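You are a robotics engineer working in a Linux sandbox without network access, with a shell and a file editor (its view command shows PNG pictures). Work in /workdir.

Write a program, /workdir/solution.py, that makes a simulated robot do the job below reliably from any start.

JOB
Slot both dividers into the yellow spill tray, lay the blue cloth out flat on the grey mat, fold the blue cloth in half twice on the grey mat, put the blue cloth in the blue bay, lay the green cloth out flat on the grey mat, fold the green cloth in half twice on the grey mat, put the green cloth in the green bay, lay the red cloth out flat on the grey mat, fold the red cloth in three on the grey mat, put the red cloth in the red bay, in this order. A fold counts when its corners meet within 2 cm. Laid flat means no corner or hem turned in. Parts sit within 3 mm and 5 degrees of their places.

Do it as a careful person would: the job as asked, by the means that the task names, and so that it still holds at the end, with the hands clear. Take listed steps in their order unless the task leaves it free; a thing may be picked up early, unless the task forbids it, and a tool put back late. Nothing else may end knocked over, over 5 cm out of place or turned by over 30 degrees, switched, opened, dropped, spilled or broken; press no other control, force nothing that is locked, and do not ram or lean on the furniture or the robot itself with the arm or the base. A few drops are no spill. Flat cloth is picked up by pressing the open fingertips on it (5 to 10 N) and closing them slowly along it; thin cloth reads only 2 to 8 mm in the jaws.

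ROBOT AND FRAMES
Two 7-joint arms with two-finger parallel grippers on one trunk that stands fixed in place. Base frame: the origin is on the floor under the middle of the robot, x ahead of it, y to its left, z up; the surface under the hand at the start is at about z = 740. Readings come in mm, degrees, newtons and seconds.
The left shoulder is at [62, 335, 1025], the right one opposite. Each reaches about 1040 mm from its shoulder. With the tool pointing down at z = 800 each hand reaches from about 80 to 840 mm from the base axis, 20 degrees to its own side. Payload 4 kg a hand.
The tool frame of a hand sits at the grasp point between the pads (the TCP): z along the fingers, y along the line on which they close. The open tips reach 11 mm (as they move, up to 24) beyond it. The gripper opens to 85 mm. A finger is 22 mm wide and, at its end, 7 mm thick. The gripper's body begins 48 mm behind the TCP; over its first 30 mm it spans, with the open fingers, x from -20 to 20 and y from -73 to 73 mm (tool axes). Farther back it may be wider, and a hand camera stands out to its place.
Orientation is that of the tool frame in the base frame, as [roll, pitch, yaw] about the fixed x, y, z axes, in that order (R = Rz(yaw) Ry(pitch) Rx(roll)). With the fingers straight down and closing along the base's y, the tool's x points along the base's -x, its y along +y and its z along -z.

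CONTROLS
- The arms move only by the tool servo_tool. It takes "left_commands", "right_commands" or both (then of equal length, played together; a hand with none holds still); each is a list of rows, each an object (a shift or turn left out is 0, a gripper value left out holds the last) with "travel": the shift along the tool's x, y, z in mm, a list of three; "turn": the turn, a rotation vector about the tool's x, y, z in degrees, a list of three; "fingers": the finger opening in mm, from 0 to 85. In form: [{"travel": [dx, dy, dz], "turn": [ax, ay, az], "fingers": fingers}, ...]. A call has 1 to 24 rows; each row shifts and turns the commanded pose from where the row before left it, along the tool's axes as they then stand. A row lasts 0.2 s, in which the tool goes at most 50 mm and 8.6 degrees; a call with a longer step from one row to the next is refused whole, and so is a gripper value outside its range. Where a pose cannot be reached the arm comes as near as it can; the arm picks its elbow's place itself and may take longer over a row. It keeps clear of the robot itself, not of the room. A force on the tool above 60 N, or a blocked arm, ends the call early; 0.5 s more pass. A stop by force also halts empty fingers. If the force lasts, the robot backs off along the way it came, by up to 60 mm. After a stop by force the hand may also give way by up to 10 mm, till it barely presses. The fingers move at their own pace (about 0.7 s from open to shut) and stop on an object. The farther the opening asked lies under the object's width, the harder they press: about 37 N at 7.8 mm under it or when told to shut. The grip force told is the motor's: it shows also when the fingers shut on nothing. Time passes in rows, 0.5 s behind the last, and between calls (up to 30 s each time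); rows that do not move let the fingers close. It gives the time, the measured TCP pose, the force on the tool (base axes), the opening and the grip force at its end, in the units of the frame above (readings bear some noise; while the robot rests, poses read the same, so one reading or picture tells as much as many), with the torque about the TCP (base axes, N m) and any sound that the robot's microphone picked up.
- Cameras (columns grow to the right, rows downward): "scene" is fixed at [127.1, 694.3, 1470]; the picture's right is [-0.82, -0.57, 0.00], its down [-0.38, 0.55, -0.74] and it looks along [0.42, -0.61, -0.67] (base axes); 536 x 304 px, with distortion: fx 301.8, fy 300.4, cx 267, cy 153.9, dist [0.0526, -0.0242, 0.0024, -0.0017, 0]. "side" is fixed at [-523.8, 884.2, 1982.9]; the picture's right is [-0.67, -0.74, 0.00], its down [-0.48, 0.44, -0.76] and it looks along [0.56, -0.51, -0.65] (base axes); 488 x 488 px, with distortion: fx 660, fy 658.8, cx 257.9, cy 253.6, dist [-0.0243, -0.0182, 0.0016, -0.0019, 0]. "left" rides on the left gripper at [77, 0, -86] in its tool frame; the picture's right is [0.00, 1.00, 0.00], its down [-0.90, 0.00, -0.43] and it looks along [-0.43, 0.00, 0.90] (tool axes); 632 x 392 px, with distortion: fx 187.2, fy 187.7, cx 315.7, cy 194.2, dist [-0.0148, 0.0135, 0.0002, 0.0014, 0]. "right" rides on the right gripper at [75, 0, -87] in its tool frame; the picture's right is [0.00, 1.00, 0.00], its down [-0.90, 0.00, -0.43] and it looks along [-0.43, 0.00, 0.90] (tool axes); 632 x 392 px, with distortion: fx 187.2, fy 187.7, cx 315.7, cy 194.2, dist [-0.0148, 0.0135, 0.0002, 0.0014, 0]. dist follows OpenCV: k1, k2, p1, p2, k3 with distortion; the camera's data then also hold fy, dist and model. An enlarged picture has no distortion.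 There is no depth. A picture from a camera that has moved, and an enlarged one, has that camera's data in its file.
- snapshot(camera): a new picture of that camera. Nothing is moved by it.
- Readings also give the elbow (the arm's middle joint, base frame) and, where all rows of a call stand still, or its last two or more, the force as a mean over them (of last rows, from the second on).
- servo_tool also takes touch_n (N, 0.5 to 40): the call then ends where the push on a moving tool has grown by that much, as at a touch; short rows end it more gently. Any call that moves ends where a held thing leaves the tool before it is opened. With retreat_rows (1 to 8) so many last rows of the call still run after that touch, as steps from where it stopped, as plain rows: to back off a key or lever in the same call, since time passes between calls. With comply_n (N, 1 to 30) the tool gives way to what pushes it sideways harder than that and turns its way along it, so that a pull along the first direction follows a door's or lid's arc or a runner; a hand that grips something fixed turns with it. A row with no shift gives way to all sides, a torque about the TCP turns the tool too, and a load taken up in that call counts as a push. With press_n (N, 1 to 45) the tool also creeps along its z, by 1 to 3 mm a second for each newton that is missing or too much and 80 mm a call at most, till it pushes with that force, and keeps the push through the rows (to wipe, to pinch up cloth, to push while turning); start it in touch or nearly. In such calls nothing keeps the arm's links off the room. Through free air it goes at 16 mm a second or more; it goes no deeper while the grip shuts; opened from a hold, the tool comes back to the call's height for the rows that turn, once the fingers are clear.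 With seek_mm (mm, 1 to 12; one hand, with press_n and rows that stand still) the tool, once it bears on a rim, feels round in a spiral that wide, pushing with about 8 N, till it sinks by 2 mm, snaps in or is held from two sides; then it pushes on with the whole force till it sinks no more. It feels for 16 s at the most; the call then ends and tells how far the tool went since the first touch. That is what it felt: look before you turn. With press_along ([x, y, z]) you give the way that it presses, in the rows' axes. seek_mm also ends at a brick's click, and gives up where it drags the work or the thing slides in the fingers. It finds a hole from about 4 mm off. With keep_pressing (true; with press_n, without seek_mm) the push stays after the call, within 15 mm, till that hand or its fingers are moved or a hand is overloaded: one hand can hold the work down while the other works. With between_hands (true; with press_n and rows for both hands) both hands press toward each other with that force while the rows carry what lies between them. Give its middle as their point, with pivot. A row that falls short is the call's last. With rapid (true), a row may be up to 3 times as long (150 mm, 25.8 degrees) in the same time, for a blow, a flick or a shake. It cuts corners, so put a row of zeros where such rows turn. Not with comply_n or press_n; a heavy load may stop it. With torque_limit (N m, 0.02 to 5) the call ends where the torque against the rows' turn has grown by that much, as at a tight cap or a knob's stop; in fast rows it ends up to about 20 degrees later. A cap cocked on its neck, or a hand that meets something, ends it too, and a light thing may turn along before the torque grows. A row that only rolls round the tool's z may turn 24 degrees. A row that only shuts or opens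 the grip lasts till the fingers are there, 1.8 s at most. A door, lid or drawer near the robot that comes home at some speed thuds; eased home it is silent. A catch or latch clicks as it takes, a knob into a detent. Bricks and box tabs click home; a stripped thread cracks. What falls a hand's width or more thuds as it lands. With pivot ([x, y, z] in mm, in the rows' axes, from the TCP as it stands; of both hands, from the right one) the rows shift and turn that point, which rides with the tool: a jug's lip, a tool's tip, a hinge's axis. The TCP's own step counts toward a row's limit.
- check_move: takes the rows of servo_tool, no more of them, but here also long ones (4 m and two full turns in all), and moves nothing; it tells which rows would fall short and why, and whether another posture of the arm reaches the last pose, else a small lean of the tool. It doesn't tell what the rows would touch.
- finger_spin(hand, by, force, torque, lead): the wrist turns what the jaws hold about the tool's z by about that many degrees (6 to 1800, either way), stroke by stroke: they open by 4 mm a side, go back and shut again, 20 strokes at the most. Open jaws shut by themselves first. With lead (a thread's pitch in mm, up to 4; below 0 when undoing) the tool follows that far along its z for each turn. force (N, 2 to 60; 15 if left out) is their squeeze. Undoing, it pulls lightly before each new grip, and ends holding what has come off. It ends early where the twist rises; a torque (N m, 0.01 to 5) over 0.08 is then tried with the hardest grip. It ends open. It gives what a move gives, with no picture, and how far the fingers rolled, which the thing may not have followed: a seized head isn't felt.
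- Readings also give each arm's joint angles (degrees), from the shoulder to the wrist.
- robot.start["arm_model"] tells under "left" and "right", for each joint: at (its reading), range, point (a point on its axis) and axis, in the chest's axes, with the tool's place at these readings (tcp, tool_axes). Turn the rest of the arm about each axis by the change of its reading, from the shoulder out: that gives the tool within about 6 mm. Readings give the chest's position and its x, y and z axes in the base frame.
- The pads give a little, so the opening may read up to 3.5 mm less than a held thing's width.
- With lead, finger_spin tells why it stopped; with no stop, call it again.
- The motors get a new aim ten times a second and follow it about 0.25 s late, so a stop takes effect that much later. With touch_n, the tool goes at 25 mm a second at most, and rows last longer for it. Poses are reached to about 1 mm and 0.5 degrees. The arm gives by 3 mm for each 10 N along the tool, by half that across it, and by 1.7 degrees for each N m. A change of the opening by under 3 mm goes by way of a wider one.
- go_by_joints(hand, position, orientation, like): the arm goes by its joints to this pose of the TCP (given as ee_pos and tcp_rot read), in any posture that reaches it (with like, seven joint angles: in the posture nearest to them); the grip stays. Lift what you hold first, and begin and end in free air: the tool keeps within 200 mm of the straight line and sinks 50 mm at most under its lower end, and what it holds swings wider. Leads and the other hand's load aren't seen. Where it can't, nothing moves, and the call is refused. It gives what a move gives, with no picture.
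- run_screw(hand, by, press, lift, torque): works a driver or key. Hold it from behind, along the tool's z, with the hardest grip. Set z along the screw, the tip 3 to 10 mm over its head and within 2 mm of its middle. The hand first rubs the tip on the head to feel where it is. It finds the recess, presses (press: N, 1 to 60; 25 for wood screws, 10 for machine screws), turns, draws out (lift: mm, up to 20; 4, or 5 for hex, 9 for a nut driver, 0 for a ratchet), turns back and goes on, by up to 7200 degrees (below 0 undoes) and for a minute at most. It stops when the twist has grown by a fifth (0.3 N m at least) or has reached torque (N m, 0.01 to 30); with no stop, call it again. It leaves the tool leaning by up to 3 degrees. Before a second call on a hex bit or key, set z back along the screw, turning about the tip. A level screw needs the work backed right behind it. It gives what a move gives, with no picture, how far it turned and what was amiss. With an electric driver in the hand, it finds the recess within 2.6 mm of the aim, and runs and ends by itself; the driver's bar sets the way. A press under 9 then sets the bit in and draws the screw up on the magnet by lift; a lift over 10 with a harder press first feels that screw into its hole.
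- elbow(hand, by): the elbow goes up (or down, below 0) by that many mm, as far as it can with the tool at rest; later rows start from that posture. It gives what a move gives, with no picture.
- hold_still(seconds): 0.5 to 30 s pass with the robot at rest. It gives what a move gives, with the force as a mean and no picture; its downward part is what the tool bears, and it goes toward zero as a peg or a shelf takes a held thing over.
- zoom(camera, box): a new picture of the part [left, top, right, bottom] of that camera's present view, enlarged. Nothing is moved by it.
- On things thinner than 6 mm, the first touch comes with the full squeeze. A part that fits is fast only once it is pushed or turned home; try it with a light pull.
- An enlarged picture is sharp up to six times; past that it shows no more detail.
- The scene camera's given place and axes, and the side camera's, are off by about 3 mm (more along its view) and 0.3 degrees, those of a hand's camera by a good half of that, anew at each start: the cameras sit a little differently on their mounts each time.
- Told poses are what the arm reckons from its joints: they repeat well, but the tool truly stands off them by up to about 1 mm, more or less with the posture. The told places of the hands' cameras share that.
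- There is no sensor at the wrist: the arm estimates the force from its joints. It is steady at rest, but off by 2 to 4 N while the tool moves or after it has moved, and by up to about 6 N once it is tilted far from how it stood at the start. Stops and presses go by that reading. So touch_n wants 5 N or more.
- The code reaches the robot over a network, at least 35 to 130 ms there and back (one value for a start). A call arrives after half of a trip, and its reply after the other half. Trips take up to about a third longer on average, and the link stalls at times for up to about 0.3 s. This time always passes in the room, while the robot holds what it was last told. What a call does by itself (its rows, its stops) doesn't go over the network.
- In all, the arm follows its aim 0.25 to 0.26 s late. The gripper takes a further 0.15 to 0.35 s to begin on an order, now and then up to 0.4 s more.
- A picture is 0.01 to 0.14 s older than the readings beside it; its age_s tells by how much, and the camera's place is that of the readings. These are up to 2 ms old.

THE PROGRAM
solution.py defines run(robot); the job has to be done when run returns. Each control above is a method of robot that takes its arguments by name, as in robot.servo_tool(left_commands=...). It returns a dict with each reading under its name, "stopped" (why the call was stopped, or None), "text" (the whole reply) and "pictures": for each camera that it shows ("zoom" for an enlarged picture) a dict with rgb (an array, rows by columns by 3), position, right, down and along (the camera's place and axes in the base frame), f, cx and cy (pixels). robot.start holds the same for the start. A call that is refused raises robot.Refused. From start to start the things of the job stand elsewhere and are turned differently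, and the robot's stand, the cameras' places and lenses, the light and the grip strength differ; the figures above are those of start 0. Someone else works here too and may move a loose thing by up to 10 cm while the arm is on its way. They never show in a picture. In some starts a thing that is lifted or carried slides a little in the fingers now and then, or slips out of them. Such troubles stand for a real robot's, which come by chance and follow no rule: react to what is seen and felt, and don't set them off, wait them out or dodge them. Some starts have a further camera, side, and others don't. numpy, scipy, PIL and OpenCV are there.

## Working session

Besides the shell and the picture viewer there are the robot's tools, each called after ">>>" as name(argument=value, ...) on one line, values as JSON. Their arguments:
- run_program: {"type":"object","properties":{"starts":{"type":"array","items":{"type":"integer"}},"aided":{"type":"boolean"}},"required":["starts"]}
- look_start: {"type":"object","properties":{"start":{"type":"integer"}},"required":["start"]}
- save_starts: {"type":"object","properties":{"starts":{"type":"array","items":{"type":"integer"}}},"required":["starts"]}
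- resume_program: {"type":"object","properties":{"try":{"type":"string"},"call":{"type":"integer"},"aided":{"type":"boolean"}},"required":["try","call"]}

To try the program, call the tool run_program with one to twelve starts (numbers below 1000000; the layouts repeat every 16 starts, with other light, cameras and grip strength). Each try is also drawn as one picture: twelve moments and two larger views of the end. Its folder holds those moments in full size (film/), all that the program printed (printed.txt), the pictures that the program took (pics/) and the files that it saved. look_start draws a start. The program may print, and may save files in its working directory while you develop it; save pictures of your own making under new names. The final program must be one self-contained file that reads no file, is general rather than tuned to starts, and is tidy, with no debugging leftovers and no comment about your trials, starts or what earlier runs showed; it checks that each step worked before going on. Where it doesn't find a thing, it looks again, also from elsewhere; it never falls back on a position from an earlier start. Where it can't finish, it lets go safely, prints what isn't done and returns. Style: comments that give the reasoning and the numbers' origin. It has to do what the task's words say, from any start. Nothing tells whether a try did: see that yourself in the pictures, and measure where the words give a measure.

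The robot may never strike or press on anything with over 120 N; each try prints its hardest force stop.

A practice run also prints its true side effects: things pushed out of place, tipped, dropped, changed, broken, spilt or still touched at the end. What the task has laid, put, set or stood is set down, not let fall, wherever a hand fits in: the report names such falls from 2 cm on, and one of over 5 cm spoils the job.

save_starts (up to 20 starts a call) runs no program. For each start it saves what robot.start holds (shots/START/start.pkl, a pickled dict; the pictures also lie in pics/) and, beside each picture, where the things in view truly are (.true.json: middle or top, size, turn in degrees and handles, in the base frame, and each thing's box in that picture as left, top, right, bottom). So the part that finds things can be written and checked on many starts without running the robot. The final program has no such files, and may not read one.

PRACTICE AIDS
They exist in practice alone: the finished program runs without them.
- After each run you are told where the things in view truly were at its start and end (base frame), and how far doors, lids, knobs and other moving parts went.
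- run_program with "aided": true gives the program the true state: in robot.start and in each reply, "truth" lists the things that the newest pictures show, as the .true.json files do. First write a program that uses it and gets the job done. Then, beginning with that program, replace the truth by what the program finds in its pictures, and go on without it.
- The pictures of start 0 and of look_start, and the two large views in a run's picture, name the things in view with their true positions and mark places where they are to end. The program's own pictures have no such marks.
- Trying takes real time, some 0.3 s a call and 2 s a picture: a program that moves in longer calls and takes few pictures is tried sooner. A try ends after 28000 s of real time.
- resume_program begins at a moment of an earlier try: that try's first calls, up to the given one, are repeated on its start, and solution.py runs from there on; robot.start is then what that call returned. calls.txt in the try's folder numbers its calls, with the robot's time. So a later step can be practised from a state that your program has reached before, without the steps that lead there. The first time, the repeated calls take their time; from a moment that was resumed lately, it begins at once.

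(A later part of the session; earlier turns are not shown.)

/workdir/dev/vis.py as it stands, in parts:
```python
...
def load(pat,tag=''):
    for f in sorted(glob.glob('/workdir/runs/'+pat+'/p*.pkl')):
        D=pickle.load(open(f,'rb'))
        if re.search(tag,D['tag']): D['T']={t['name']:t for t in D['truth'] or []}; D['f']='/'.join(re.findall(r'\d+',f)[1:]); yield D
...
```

```bash
cd /workdir; for s in 13 15 4; do python3 - <<E
import pickle,glob
for f in sorted(glob.glob('runs/045_start$s/p*.pkl')):
    D=pickle.load(open(f,'rb')); t=[x for x in D['truth'] if x['name']=='spill tray']
    if t: print($s,f[-8:-4],D['tag'],t[0].get('centre') or t[0].get('middle'),end='; ')
print()
E
done; grep -v " K \|corner in" runs/045_start13/log.txt | sed -n 14,30p | cut -c1-250;  grep -v " K \|corner in" runs/045_start15/log.txt | tail -22 | cut -c1-220; grep -h leant runs/041_*/log.txt | cut -c1-260
```

```text
13 p004 begin blue [455.0, -340.0, 757.0]; 13 p019 lay232 [454.0, -352.0, 757.0]; 13 p023 lay327 [454.0, -356.0, 757.0]; 13 p038 lay232 [454.0, -357.0, 757.0]; 13 p049 foldA [454.0, -357.0, 757.0]; 
15 p004 begin blue [455.0, -340.0, 757.0]; 15 p020 lay232 [456.0, -355.0, 757.0]; 15 p034 lay222W [456.0, -356.0, 757.0]; 15 p049 lay225W [451.0, -388.0, 757.0]; 15 p051 lay225W [451.0, -388.0, 757.0]; 
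4 p004 begin blue [405.0, -240.0, 757.0]; 4 p020 lay232 [405.0, -240.0, 757.0]; 4 p036 lay230W [398.0, -291.0, 757.0]; 4 p045 foldA [398.0, -291.0, 757.0]; 4 p064 foldC [398.0, -291.0, 757.0]; 4 p067 side [398.0, -291.0, 757.0]; 4 p077 stow [398.0, -291.0, 757.0]; 
  31 #8 t=26.7 {'press_n': 7.0} L p=[456.4 404.5 766.3] F=[2.1 2.4 7. ] gap=2.9 q=[-49  46 -19 120 -47  26 134] R p=[472.  265.8 766.6] F=[-1.2  0.6  7.2] gap=2.1 q=[  62   70   29   42  -36   67 -141] 
  31 GAPS [2.1, 2.9]
  31 PINCH [2.1, 2.9] [18, 22] [2, 3]
  45 #9 t=30.9  L p=[ 345.2  249.5 1029.2] F=[1.6 2.8 0.4] gap=2.9 q=[-49 -34 -38 133 -38  48  30] R p=[ 489.1  241.7 1027.3] F=[ 0.2 -0.1 -0.6] gap=2.1 q=[ 56  47  16  41 -20  76 -44] 
  49 #10 t=32.4 {'touch_n': 6} L p=[ 337.2  249.  1030.4] F=[1.6 0.8 0.4] gap=2.3 q=[-47 -36 -36 134 -38  49  30] R p=[ 495.1  242.2 1026.6] F=[-2.1  0.  -0.1] gap=2.1 q=[ 55  49  16  38 -20  78 -43] !! stopped in row 4 (left hand): the force on the 
  49 STRETCH 140 342 [2, 2]
  76 #11 t=39.6  L p=[343.2 -86.1 773.4] F=[0.7 6.1 5.4] gap=2.9 q=[  84   46   16  111   55   23 -126] R p=[499.6 -88.1 772.8] F=[-0.3  1.   0.2] gap=2.1 q=[ 37  50  16  86 -16  54 -16] 
  81 #12 t=41.2  L p=[343.1 -86.2 773.5] F=[0.3 1.6 0.3] gap=25.5 q=[  85   46   16  111   54   24 -126] R p=[499.6 -87.9 772.7] F=[-0.9  0.6  0. ] gap=26.0 q=[ 37  50  16  86 -16  55 -16] 
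  84 #13 t=42.6  L p=[ 342.5 -108.6  770.5] F=[ 1.6  3.4 -0.6] gap=26.0 q=[  84   47   15  108   53   24 -124] R p=[ 498.  -107.1  770.4] F=[-1.3  0.2  0. ] gap=26.0 q=[ 34  49  15  88 -16  54 -13] 
  87 #14 t=43.8  L p=[ 342.5 -108.4  771. ] F=[ 1.   2.  -0.4] gap=0.0 q=[  84   47   15  108   54   24 -124] R p=[ 498.  -107.1  770.5] F=[-1.   0.7  0. ] gap=1.6 q=[ 34  49  15  88 -16  54 -13] 
  87 REGRIP [1.6, 0.0]
  94 #15 t=45.8  L p=[ 342.7 -121.3  783.7] F=[-3.8 17.8 29.5] gap=0.0 q=[ 81  71   4  57  35  90 -75] R p=[ 499.  -121.5  779. ] F=[-2.9  4.7 19.3] gap=1.6 q=[-14  56 -19  99 -42  46  41] 
  94 ENDGAP [1.6, 0.0]
 101 #16 t=47.9  L p=[ 344.3 -118.3  784.3] F=[-2.2 22.  32.7] gap=10.4 q=[ 81  70   4  58  35  89 -76] R p=[ 499.4 -119.9  780.6] F=[1.5 2.2 2.1] gap=13.3 q=[-13  56 -19  99 -42  46  40] 
 103 #17 t=48.9  L p=[ 333.8 -136.   788.2] F=[ 3.7  8.2 12.2] gap=12.5 q=[ 82  74   5  49  35  96 -74] R p=[ 501.8 -146.5  786.5] F=[ 1.  -0.7 -0.7] gap=13.5 q=[-17  56 -19  98 -41  50  42] !! left hand out of reach, approached as far as the arm can
 104 #18 t=49.7  L p=[ 333.8 -136.2  788.4] F=[ 3.7  9.4 12.4] gap=12.5 q=[ 82  74   5  49  35  96 -74] R p=[ 527.2 -172.7  796.7] F=[ 1.4 -1.  -1.1] gap=13.5 q=[-17  56 -15  92 -40  57  40] !! left hand out of reach, approached as far as the arm can
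 106 #19 zoom left lay232
 224 #37 t=94.2 {'press_n': 7.0} L p=[543.8 128.2 765. ] F=[-1.5  0.3  7.2] gap=37.6 q=[ 12  50 -17  87  17  47  55] R p=[540.  -98.2 764.9] F=[-1.6 -1.7  6.2] gap=38.8 q=[  28   50    6   86   -7   47 -110] 
 232 #38 t=95.9 {'press_n': 7.0} L p=[542.3 127.2 766.9] F=[-4.  -0.3  5.7] gap=2.4 q=[ 12  50 -17  87  17  47  55] R p=[536.1 -96.8 769.6] F=[-6.1 -1.4 12.4] gap=3.2 q=[  28   49    5   86   -7   48 -110] 
 232 GAPS [3.2, 2.4]
 232 PINCH [3.2, 2.4] [23, 18] [2, 3]
 251 #39 t=99.9  L p=[ 311.9  250.8 1025.8] F=[ 1.  -1.6  0.4] gap=2.0 q=[  4  -5 -10 115  -3  69 -13] R p=[ 533.8  243.2 1026.3] F=[ 0.8 -2.3 -0.3] gap=2.4 q=[ 49  48  -7  41   8  69 -54] 
 266 #40 t=103.0  L p=[313.6 -87.  769.3] F=[-0.2  1.4  1.2] gap=2.4 q=[ 50  45 -13  99  14  36 -70] R p=[539.8 -86.5 772. ] F=[0.7 1.1 1. ] gap=2.4 q=[ 23  49  -8  86  10  46 -35] 
 272 #41 t=104.6  L p=[313.6 -86.5 770.1] F=[ 0.3 -0.5  0. ] gap=26.4 q=[ 50  44 -13  99  14  36 -70] R p=[540.  -86.5 771.6] F=[ 0.5 -2.  -2.5] gap=26.4 q=[ 23  49  -8  86  10  46 -35] 
 276 #42 t=105.8  L p=[ 311.4 -107.7  770.1] F=[0.8 0.7 0.6] gap=26.4 q=[ 52  46 -13  96  13  38 -71] R p=[ 536.5 -107.8  767.9] F=[ 1.7  1.7 -0.6] gap=26.4 q=[ 22  49  -7  87  11  46 -34] 
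 281 #43 t=107.3  L p=[ 311.7 -107.8  770.5] F=[-0.2  0.8  2. ] gap=1.6 q=[ 51  46 -13  96  13  38 -70] R p=[ 537.8 -110.   769.2] F=[-0.8 -2.9  4.5] gap=1.6 q=[ 22  49  -7  87  11  46 -34] 
 281 REGRIP [1.6, 1.6]
 294 #44 t=110.5  L p=[ 311.  -123.3  770. ] F=[-1.5  4.7  6.3] gap=1.6 q=[ 70  76  -2  37  18 105 -73] R p=[ 536.1 -115.2  775.3] F=[-1.8 11.2 18.9] gap=1.6 q=[-29  66 -47  99  -7  28  11] 
 294 ENDGAP [1.6, 1.6]
 299 #45 t=112.2  L p=[ 311.3 -124.1  770.4] F=[0.  0.7 3.7] gap=13.6 q=[ 70  75  -2  38  17 104 -74] R p=[ 536.5 -115.1  775.2] F=[ 0.  -0.9 -0.8] gap=13.6 q=[-29  66 -47  99  -7  28  11] 
 303 #46 t=113.4  L p=[ 310.5 -139.   786.1] F=[0.2 1.2 3. ] gap=13.6 q=[ 70  78  -1  29  18 111 -72] R p=[ 530.9 -123.7  780.5] F=[ 0.5 -0.9 -1.2] gap=13.6 q=[-31  67 -48  98  -7  32  13] !! the right upper arm leant on
 305 #47 t=114.4  L p=[ 314.6 -134.3  793.7] F=[1.8 0.  7.1] gap=13.6 q=[ 70  75  -1  34  17 107 -73] R p=[ 524.6 -124.7  781.3] F=[ 1.1 -1.9 -1.8] gap=13.6 q=[-31  67 -48  99  -7  32  12] !! the right upper arm leant on
 310 #48 t=117.5 {'hand': 'right'} R p=[ 419.7 -370.1  960.2] F=[ 1.2 -1.3 -2.4] gap=13.6 q=[ -7  13   0 109   0  58   7] !! the right upper arm leant on something, up to 9 N
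 313 #49 zoom left lay225W
 317 #50 t=121.2  L p=[ 363.8    9.1 1051.6] F=[ 0.5 -0.7  1.2] gap=13.6 q=[ 40  19  -8  82   3  79 -49] R p=[ 420.  -369.6  959.8] F=[ 0.2 -0.5 -0.8] gap=13.6 q=[ -6  13   0 108   0  58   6] 
 319 #51 zoom left lay225W
 319 STATE 0.97 755.0 edges [254. 259. 251. 249.] diag 356 360 [[317, 138, 742], [575, 121, 742], [552, -129, 753], [303, -115, 752]]
 319 SEEN 63221 [254. 252. 254. 246.] [1. 3. 2. 1.] [[301, -107], [554, -128], [569, 124], [316, 138]] EXT [255. 257.]
 319 !! TROUBLE time
 257 #46 t=117.9  L p=[ 363.4   81.1 1008.9] F=[-1.4 -2.4  1.4] gap=14.0 q=[ 78  15  46 101  -8  67 -51] R p=[ 398.5 -255.7  937.8] F=[ 0.6  0.3 -0.1] gap=13.7 q=[ -45   29  -80  119 -140  -56  104] !! the right upper arm leant on something, up to 35 N | stopp
 581 #101 t=245.5  L p=[ 364.    82.7 1006.2] F=[ 2.2  0.6 -1.4] gap=14.4 q=[ 78  15  45 101  -7  66 -52] R p=[ 397.4 -253.5  937.4] F=[ 0.  -1.5  0.6] gap=14.1 q=[ -44   29  -81  119 -139  -56  101] !! the right upper arm leant on something, up to 36 N | stop
 328 #61 t=135.3  L p=[ 364.8   83.2 1007.7] F=[-0.4  0.5  0.5] gap=13.7 q=[ 70  14  35 100  -5  66 -54] R p=[ 397.5 -255.1  937.9] F=[ 0.7 -0.4  0.7] gap=13.9 q=[ -45   29  -81  119 -139  -56  103] !! the right upper arm leant on something, up to 30 N | stopp
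```

```bash
cd /workdir; for d in runs/0{36,37,38,39,40,41}_*; do [ -f $d/log.txt ] && grep -q "begin red" $d/log.txt && awk -v d=$d '/OP begin red/{r=1} r&&/ OP /{op=$3} r&&/STATE|SEEN/{if(op ~ /fold|stow/) print d, op, $0; else last=$0}' $d/log.txt; done | cut -c1-200; cat dev/x18.py dev/xdiv.py; cat dev/e_div.py
```

```text
runs/041_start2 foldA  585 STATE 0.71 757.0 edges [250. 127. 250. 123.] diag 287 271 [[608, -103, 742], [598, 23, 757], [348, 19, 744], [358, -103, 755]]
runs/041_start2 foldA  585 SEEN 53973 [208. 256. 212. 257.] [1. 3. 3. 1.] [[345, 98], [353, -109], [609, -106], [602, 106]] EXT [219. 259.]
runs/041_start5 foldA  630 STATE 0.69 758.0 edges [254. 103. 247. 123.] diag 292 256 [[613, -38, 748], [590, 62, 758], [343, 74, 748], [359, -48, 744]]
runs/041_start5 foldA  630 SEEN 51467 [210. 255. 192. 260.] [5. 6. 4. 0.] [[342, 156], [360, -53], [614, -42], [601, 150]] EXT [216. 263.]
runs/041_start5 foldC  704 STATE 0.35 764.0 edges [243.  74. 249.  71.] diag 267 246 [[601, 143, 753], [593, 70, 759], [344, 72, 746], [358, 142, 746]]
runs/041_start5 foldC  704 SEEN 25620 [105. 263.  93. 256.] [2. 4. 7. 0.] [[346, 154], [344, 49], [607, 56], [602, 149]] EXT [112. 263.]
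runs/041_start5 stow  791 STATE 0.34 775.0 edges [241.  78. 246.  66.] diag 263 244 [[629, -375, 771], [627, -452, 762], [381, -459, 749], [390, -394, 750]]
runs/041_start5 stow  791 SEEN 23364 [104. 249.  88. 243.] [ 1.  3. 13.  3.] [[387, -380], [390, -484], [639, -467], [630, -379]] EXT [112. 255.]
def run(robot):
    rig = make_rig(robot); room = Room(rig); CUR[0] = None; n = startno()
    op('survey'); room.survey(); LIMIT[0] = 250
    c = list(CLOTHS)[n % 3]
    op('begin ' + c); C = Cloth(rig, room, c); CUR[0] = c
    try: C.put_away()
    except Trouble as e: log('!! TROUBLE', e)
    room.travel({})
def true(name):
    d = TRUTH.get(name)
    return None if d is None else vec(d['centre'], d['yaw'], d['tilt'])
def rel(D):
    t, d = true('spill tray'), true(D.name)
    return 'rel %s yaw %.0f tilt %.0f tray %s' % (vec(d[:2] - t[:2] - D.slot, d[2] - 764), wrap(d[3] - t[3] - 90 - D.turn, 180), d[4], t[[0, 1, 3]])
hook(Room, 'find_tray', after=lambda s, r: log('DIV tray err', s.tray - true('spill tray')[[0, 1, 3]] - [0, 0, 90]))
hook(Room, 'find_mat', after=lambda s, r: log('DIV mat err', s.mat - TRUTH['grey mat']['top'][:2], s.labels))
hook(Divider, 'locate', before=lambda s, *a: op('locate ' + s.name), after=lambda s, r, *a: log('DIV locate err', vec(r[:2] - true(s.name)[:2], wrap(r[2] - true(s.name)[3], 180)), true(s.name)))
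hook(Divider, 'still_there', after=lambda s, r, *a: log('DIV there', r, true(s.name)))
hook(Divider, 'take', before=lambda s, *a: op('take'), after=lambda s, r, *a: log('DIV take', r, true(s.name)))
def _g(s, r):
    o = s.rig.pos('right') - s.rig.rot('right') @ s.in_hand[1].T @ s.in_hand[0]
    log('DIV gauge', r, 'hand', s.in_hand[0], 'pitch %.1f' % np.degrees(np.arcsin(s.in_hand[1][2, 0])), 'err', o + 20 * UP - true(s.name)[:3], 'tilt', true(s.name)[4])
hook(Divider, 'gauge', before=lambda s: op('gauge'), after=_g)
hook(Divider, 'insert', before=lambda s, a: op('insert'), after=lambda s, r, a: log('DIV insert', a, r, rel(s)))
hook(Divider, 'press_home', after=lambda s, r: log('DIV home', r, round(s.rig.pos('right')[2] - 60 - TIP - 784, 1), rel(s)))
hook(Divider, 'seen_in_tray', after=lambda s, r: log('DIV seen', r))
def dividers(rig, room):
    return [Divider(rig, room, 'long divider', 338, (0, -16), 0, 23, 2), Divider(rig, room, 'short divider', 163, (0, 68.5), -90, 0, 0)]


# ---------------------------------------------------------------- dividers

class Divider:
    """A plate that stands on its edge. Its own frame has its origin in the middle of the lower
    edge, x along it and z up. The right hand holds it from above, the camera toward +x."""

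    def __init__(self, rig, room, name, length, slot, turn, hold, dip):
        self.rig, self.room, self.name, self.length = rig, room, name, length
        self.slot, self.turn, self.hold, self.dip = vec(slot), turn, hold, dip
        self.in_hand = None

    def locate(self, near):
        rig, room = self.rig, self.room
        for place in room.search(lambda pic: spot_divider(pic, self.length, room.over_tray), near):
            room.present('right', rig.view_pose('right', vec(place[:2], TABLE + HIGH), 300, 0))
            pic = rig.close_up('right', block(place, vec(self.length + 60, 60, HIGH), TABLE))
            place, share = fit_divider(pic, self.length, place, TABLE + 2)
            if share > 0.3:
                return place
        raise Trouble('the %s is not to be seen' % self.name)

    def still_there(self, place):
        """From right above: whether the upper edge shows as a dark line where it is expected."""
        pic = self.rig.wide_view('right')
        e = along(place[2])
        grid = place[:2] + np.arange(-0.45, 0.45, 0.01)[:, None, None] * self.length * e + np.arange(-24, 25)[:, None] * normal(e)
        dark, seen = sample(pic, np.dstack([grid, np.full(grid.shape[:2], TABLE + 2 + HIGH)]), darkness(pic))
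        line = dark[:, 20:29].max(1) - dark.min(1)
        return np.mean(line[seen.all(1)] > 0.35) > 0.8

    def take(self, place, check=True):
        """Grip it with the fingertips 13 mm above the table, lift it over the other divider, and bring it above the tray."""
        rig, room = self.rig, self.room
        # Far off, the hand has to lean; the plate then tips with the closing fingers.
        for lean, side in itertools.product(range(0, 40, 4), sorted((place[2], place[2] + 180), key=lambda s: abs(wrap(s - 60)))):
            rot = hand_down(side, lean, wrap(side + 90, 180))
            pos = vec(place[:2] - self.hold * along(side), TABLE + 13) - TIP * rot[:, 2]
            if rig.reaches('right', pos + 65 * UP, rot):
                break
        else:
            raise Trouble('the %s is out of reach' % self.name)
        above = pos - 60 * rot[:, 2] + 5 * UP if lean < 10 else pos + vec(20 * -rot[:2, 2], 62)
        room.travel({'right': (above, rot)}, {'right': 22})
        if check and not self.still_there(place):
            return False
        if not rig.move({'right': (pos, rot)}, step=10, touch_n=10):
            rig.set_fingers(['right'], 0)
            if self.holding():
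                height = FLOOR + HIGH + 20 + 13 + TIP
                waypoint = vec(room.in_tray(vec(130, -30)), height)
                rig.follow({'right': [(vec(pos[:2], height), rot), (waypoint, hand_down(side)), self.show_pose()]}, 25)
                return self.holding()
        rig.set_fingers(['right'], 22)
        rig.move({'right': (above, rot)})
        return False

    def holding(self):
        return 2 < self.rig.gap('right') < 7

    def show_pose(self):
        """Lengthwise above the tray's right half, 12 mm over the height of a slotted divider."""
        return vec(self.room.in_tray(vec(-self.hold, -60)), FLOOR + HIGH + 12 + 13 + TIP), hand_down(self.room.tray[2])

    def gauge(self):
        """See from the side how it sits in the fingers, where it can slide and tip in its own plane.
        The tray in the same picture makes up for that camera's error. Tells whether the tray is where it was."""
        rig, room = self.rig, self.room
        rig.move({'right': self.show_pose()}, step=25)
        pos, rot = rig.pos('right'), rig.rot('right')
        for elevation in (35, 45, 28):
            rig.move({'left': rig.side_view('left', vec(room.tray[:2], RIM + 20), -90, elevation, 400)}, fingers={'left': 85})
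            pic = rig.close_up('left', block(room.tray, vec(TRAY + 20, 110), TABLE))
            seen, share = fit_tray(pic, room.tray)
            error = vec(seen[:2] - room.tray[:2], seen[3])
            settled = share > 0.4 and norm(error) < 16 and abs(seen[2] - room.tray[2]) < 1
            found = fit_held_divider(dict(pic, position=pic['position'] - error * settled), self.length, pos, rot)
            if found:
                origin, axes = found
                self.in_hand = axes.T @ (pos - origin), axes.T @ rot
                rig.move({'left': room.park('left')})
                return settled
        raise Trouble('the %s is not to be seen in the hand' % self.name)

    def tool_pose(self, forward, aside, z, dip):
        """The hand's pose with the plate shifted from its slots, its lower edge at z and its front end dipped."""
        axes = turn_about(UP, self.room.tray[2] + self.turn)
        origin = vec(self.room.in_tray(self.slot), z) + axes @ vec(forward, aside, 0)
        axes = axes @ turn_about([0, 1, 0], dip)
        return origin + axes @ self.in_hand[0], axes @ self.in_hand[1]

    def insert(self, aside):
        """The plate has 1 mm of play at each end, and the slots' chamfers only guide it sideways. So the
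        front end goes in first, a little short, and is pushed to the back of its slot; then the rear end is clear."""
        rig = self.rig
        level = RIM + 2.5 - self.length / 2 * np.radians(self.dip)
        rig.move({'right': self.tool_pose(-2.5, aside, FLOOR + HIGH + 10, self.dip)}, step=25)
        way = [self.tool_pose(forward, aside, z, dip) for forward, z, dip in (
            (-2.5, level, self.dip), (3, level, self.dip), (3, level - 9, self.dip), (2.5, level - 16, 0), (2.5, FLOOR - 1, 0))]
        rig.move({'right': way}, step=4, touch_n=12)
        if rig.pos('right')[2] < way[-1][0][2] + 7:
            rig.set_fingers(['right'], 22)
            rig.move({'right': (rig.pos('right') + 60 * UP, None)})
            return True
        rig.move({'right': (vec(rig.pos('right')[:2], self.show_pose()[0][2]), None)}, step=12)
        return False

    def press_home(self):
        """Push on the upper edge with the shut fingers. The height at which they stop tells whether it is down."""
        rig = self.rig
        side = self.room.tray[2] + self.turn
        point = self.room.in_tray(self.slot) + 2.5 * along(side) - min(self.hold, 25) * along(side)
        rig.move({'right': (vec(point, FLOOR + HIGH + TIP + 25), hand_down(side))}, fingers=0)
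        touched = rig.move({'right': (vec(point, FLOOR + HIGH + TIP - 8), None)}, step=3, touch_n=12)
        above = rig.pos('right')[2] - TIP - FLOOR - HIGH
        rig.move({'right': (rig.pos('right') + 60 * UP, None)})
        return bool(touched) and above < 2.5

    def seen_in_tray(self):
        """Its (x, y, heading) if it stands about in its slots, and whether it is truly in them."""
        pic, tray = self.room.find_tray()
        slot = vec(self.room.in_tray(self.slot, tray), tray[2] + self.turn)
        place, share = fit_outline(pic, 1 - yellowness(pic), lambda p: block(p, vec(self.length, THICK, HIGH), FLOOR), slot, (14, 4, 2))
        if share < 0.4:
            return None, False
        aside = (place - slot)[:2] @ normal(along(slot[2]))
        return place + self.room.tray - tray, abs(aside) + self.length / 2 * abs(np.radians(place[2] - slot[2])) < 3

    def slot_in(self):
        room, place = self.room, None
        for aside in (0, 0, 0, 0, 1.5, -1.5, 0, 3, -3):
            if self.holding():
                room.find_tray()
            elif not (self.take(self.locate(room.in_tray(vec(290, 90)))) if place is None else self.take(place, False)):
                place = None
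                continue
            if not self.gauge():
                room.find_tray()
                self.gauge()
            if self.insert(aside):
                down = self.press_home()
                place, between = self.seen_in_tray()
                if down and between:
                    return
        raise Trouble('the %s does not go into its slots' % self.name)
```

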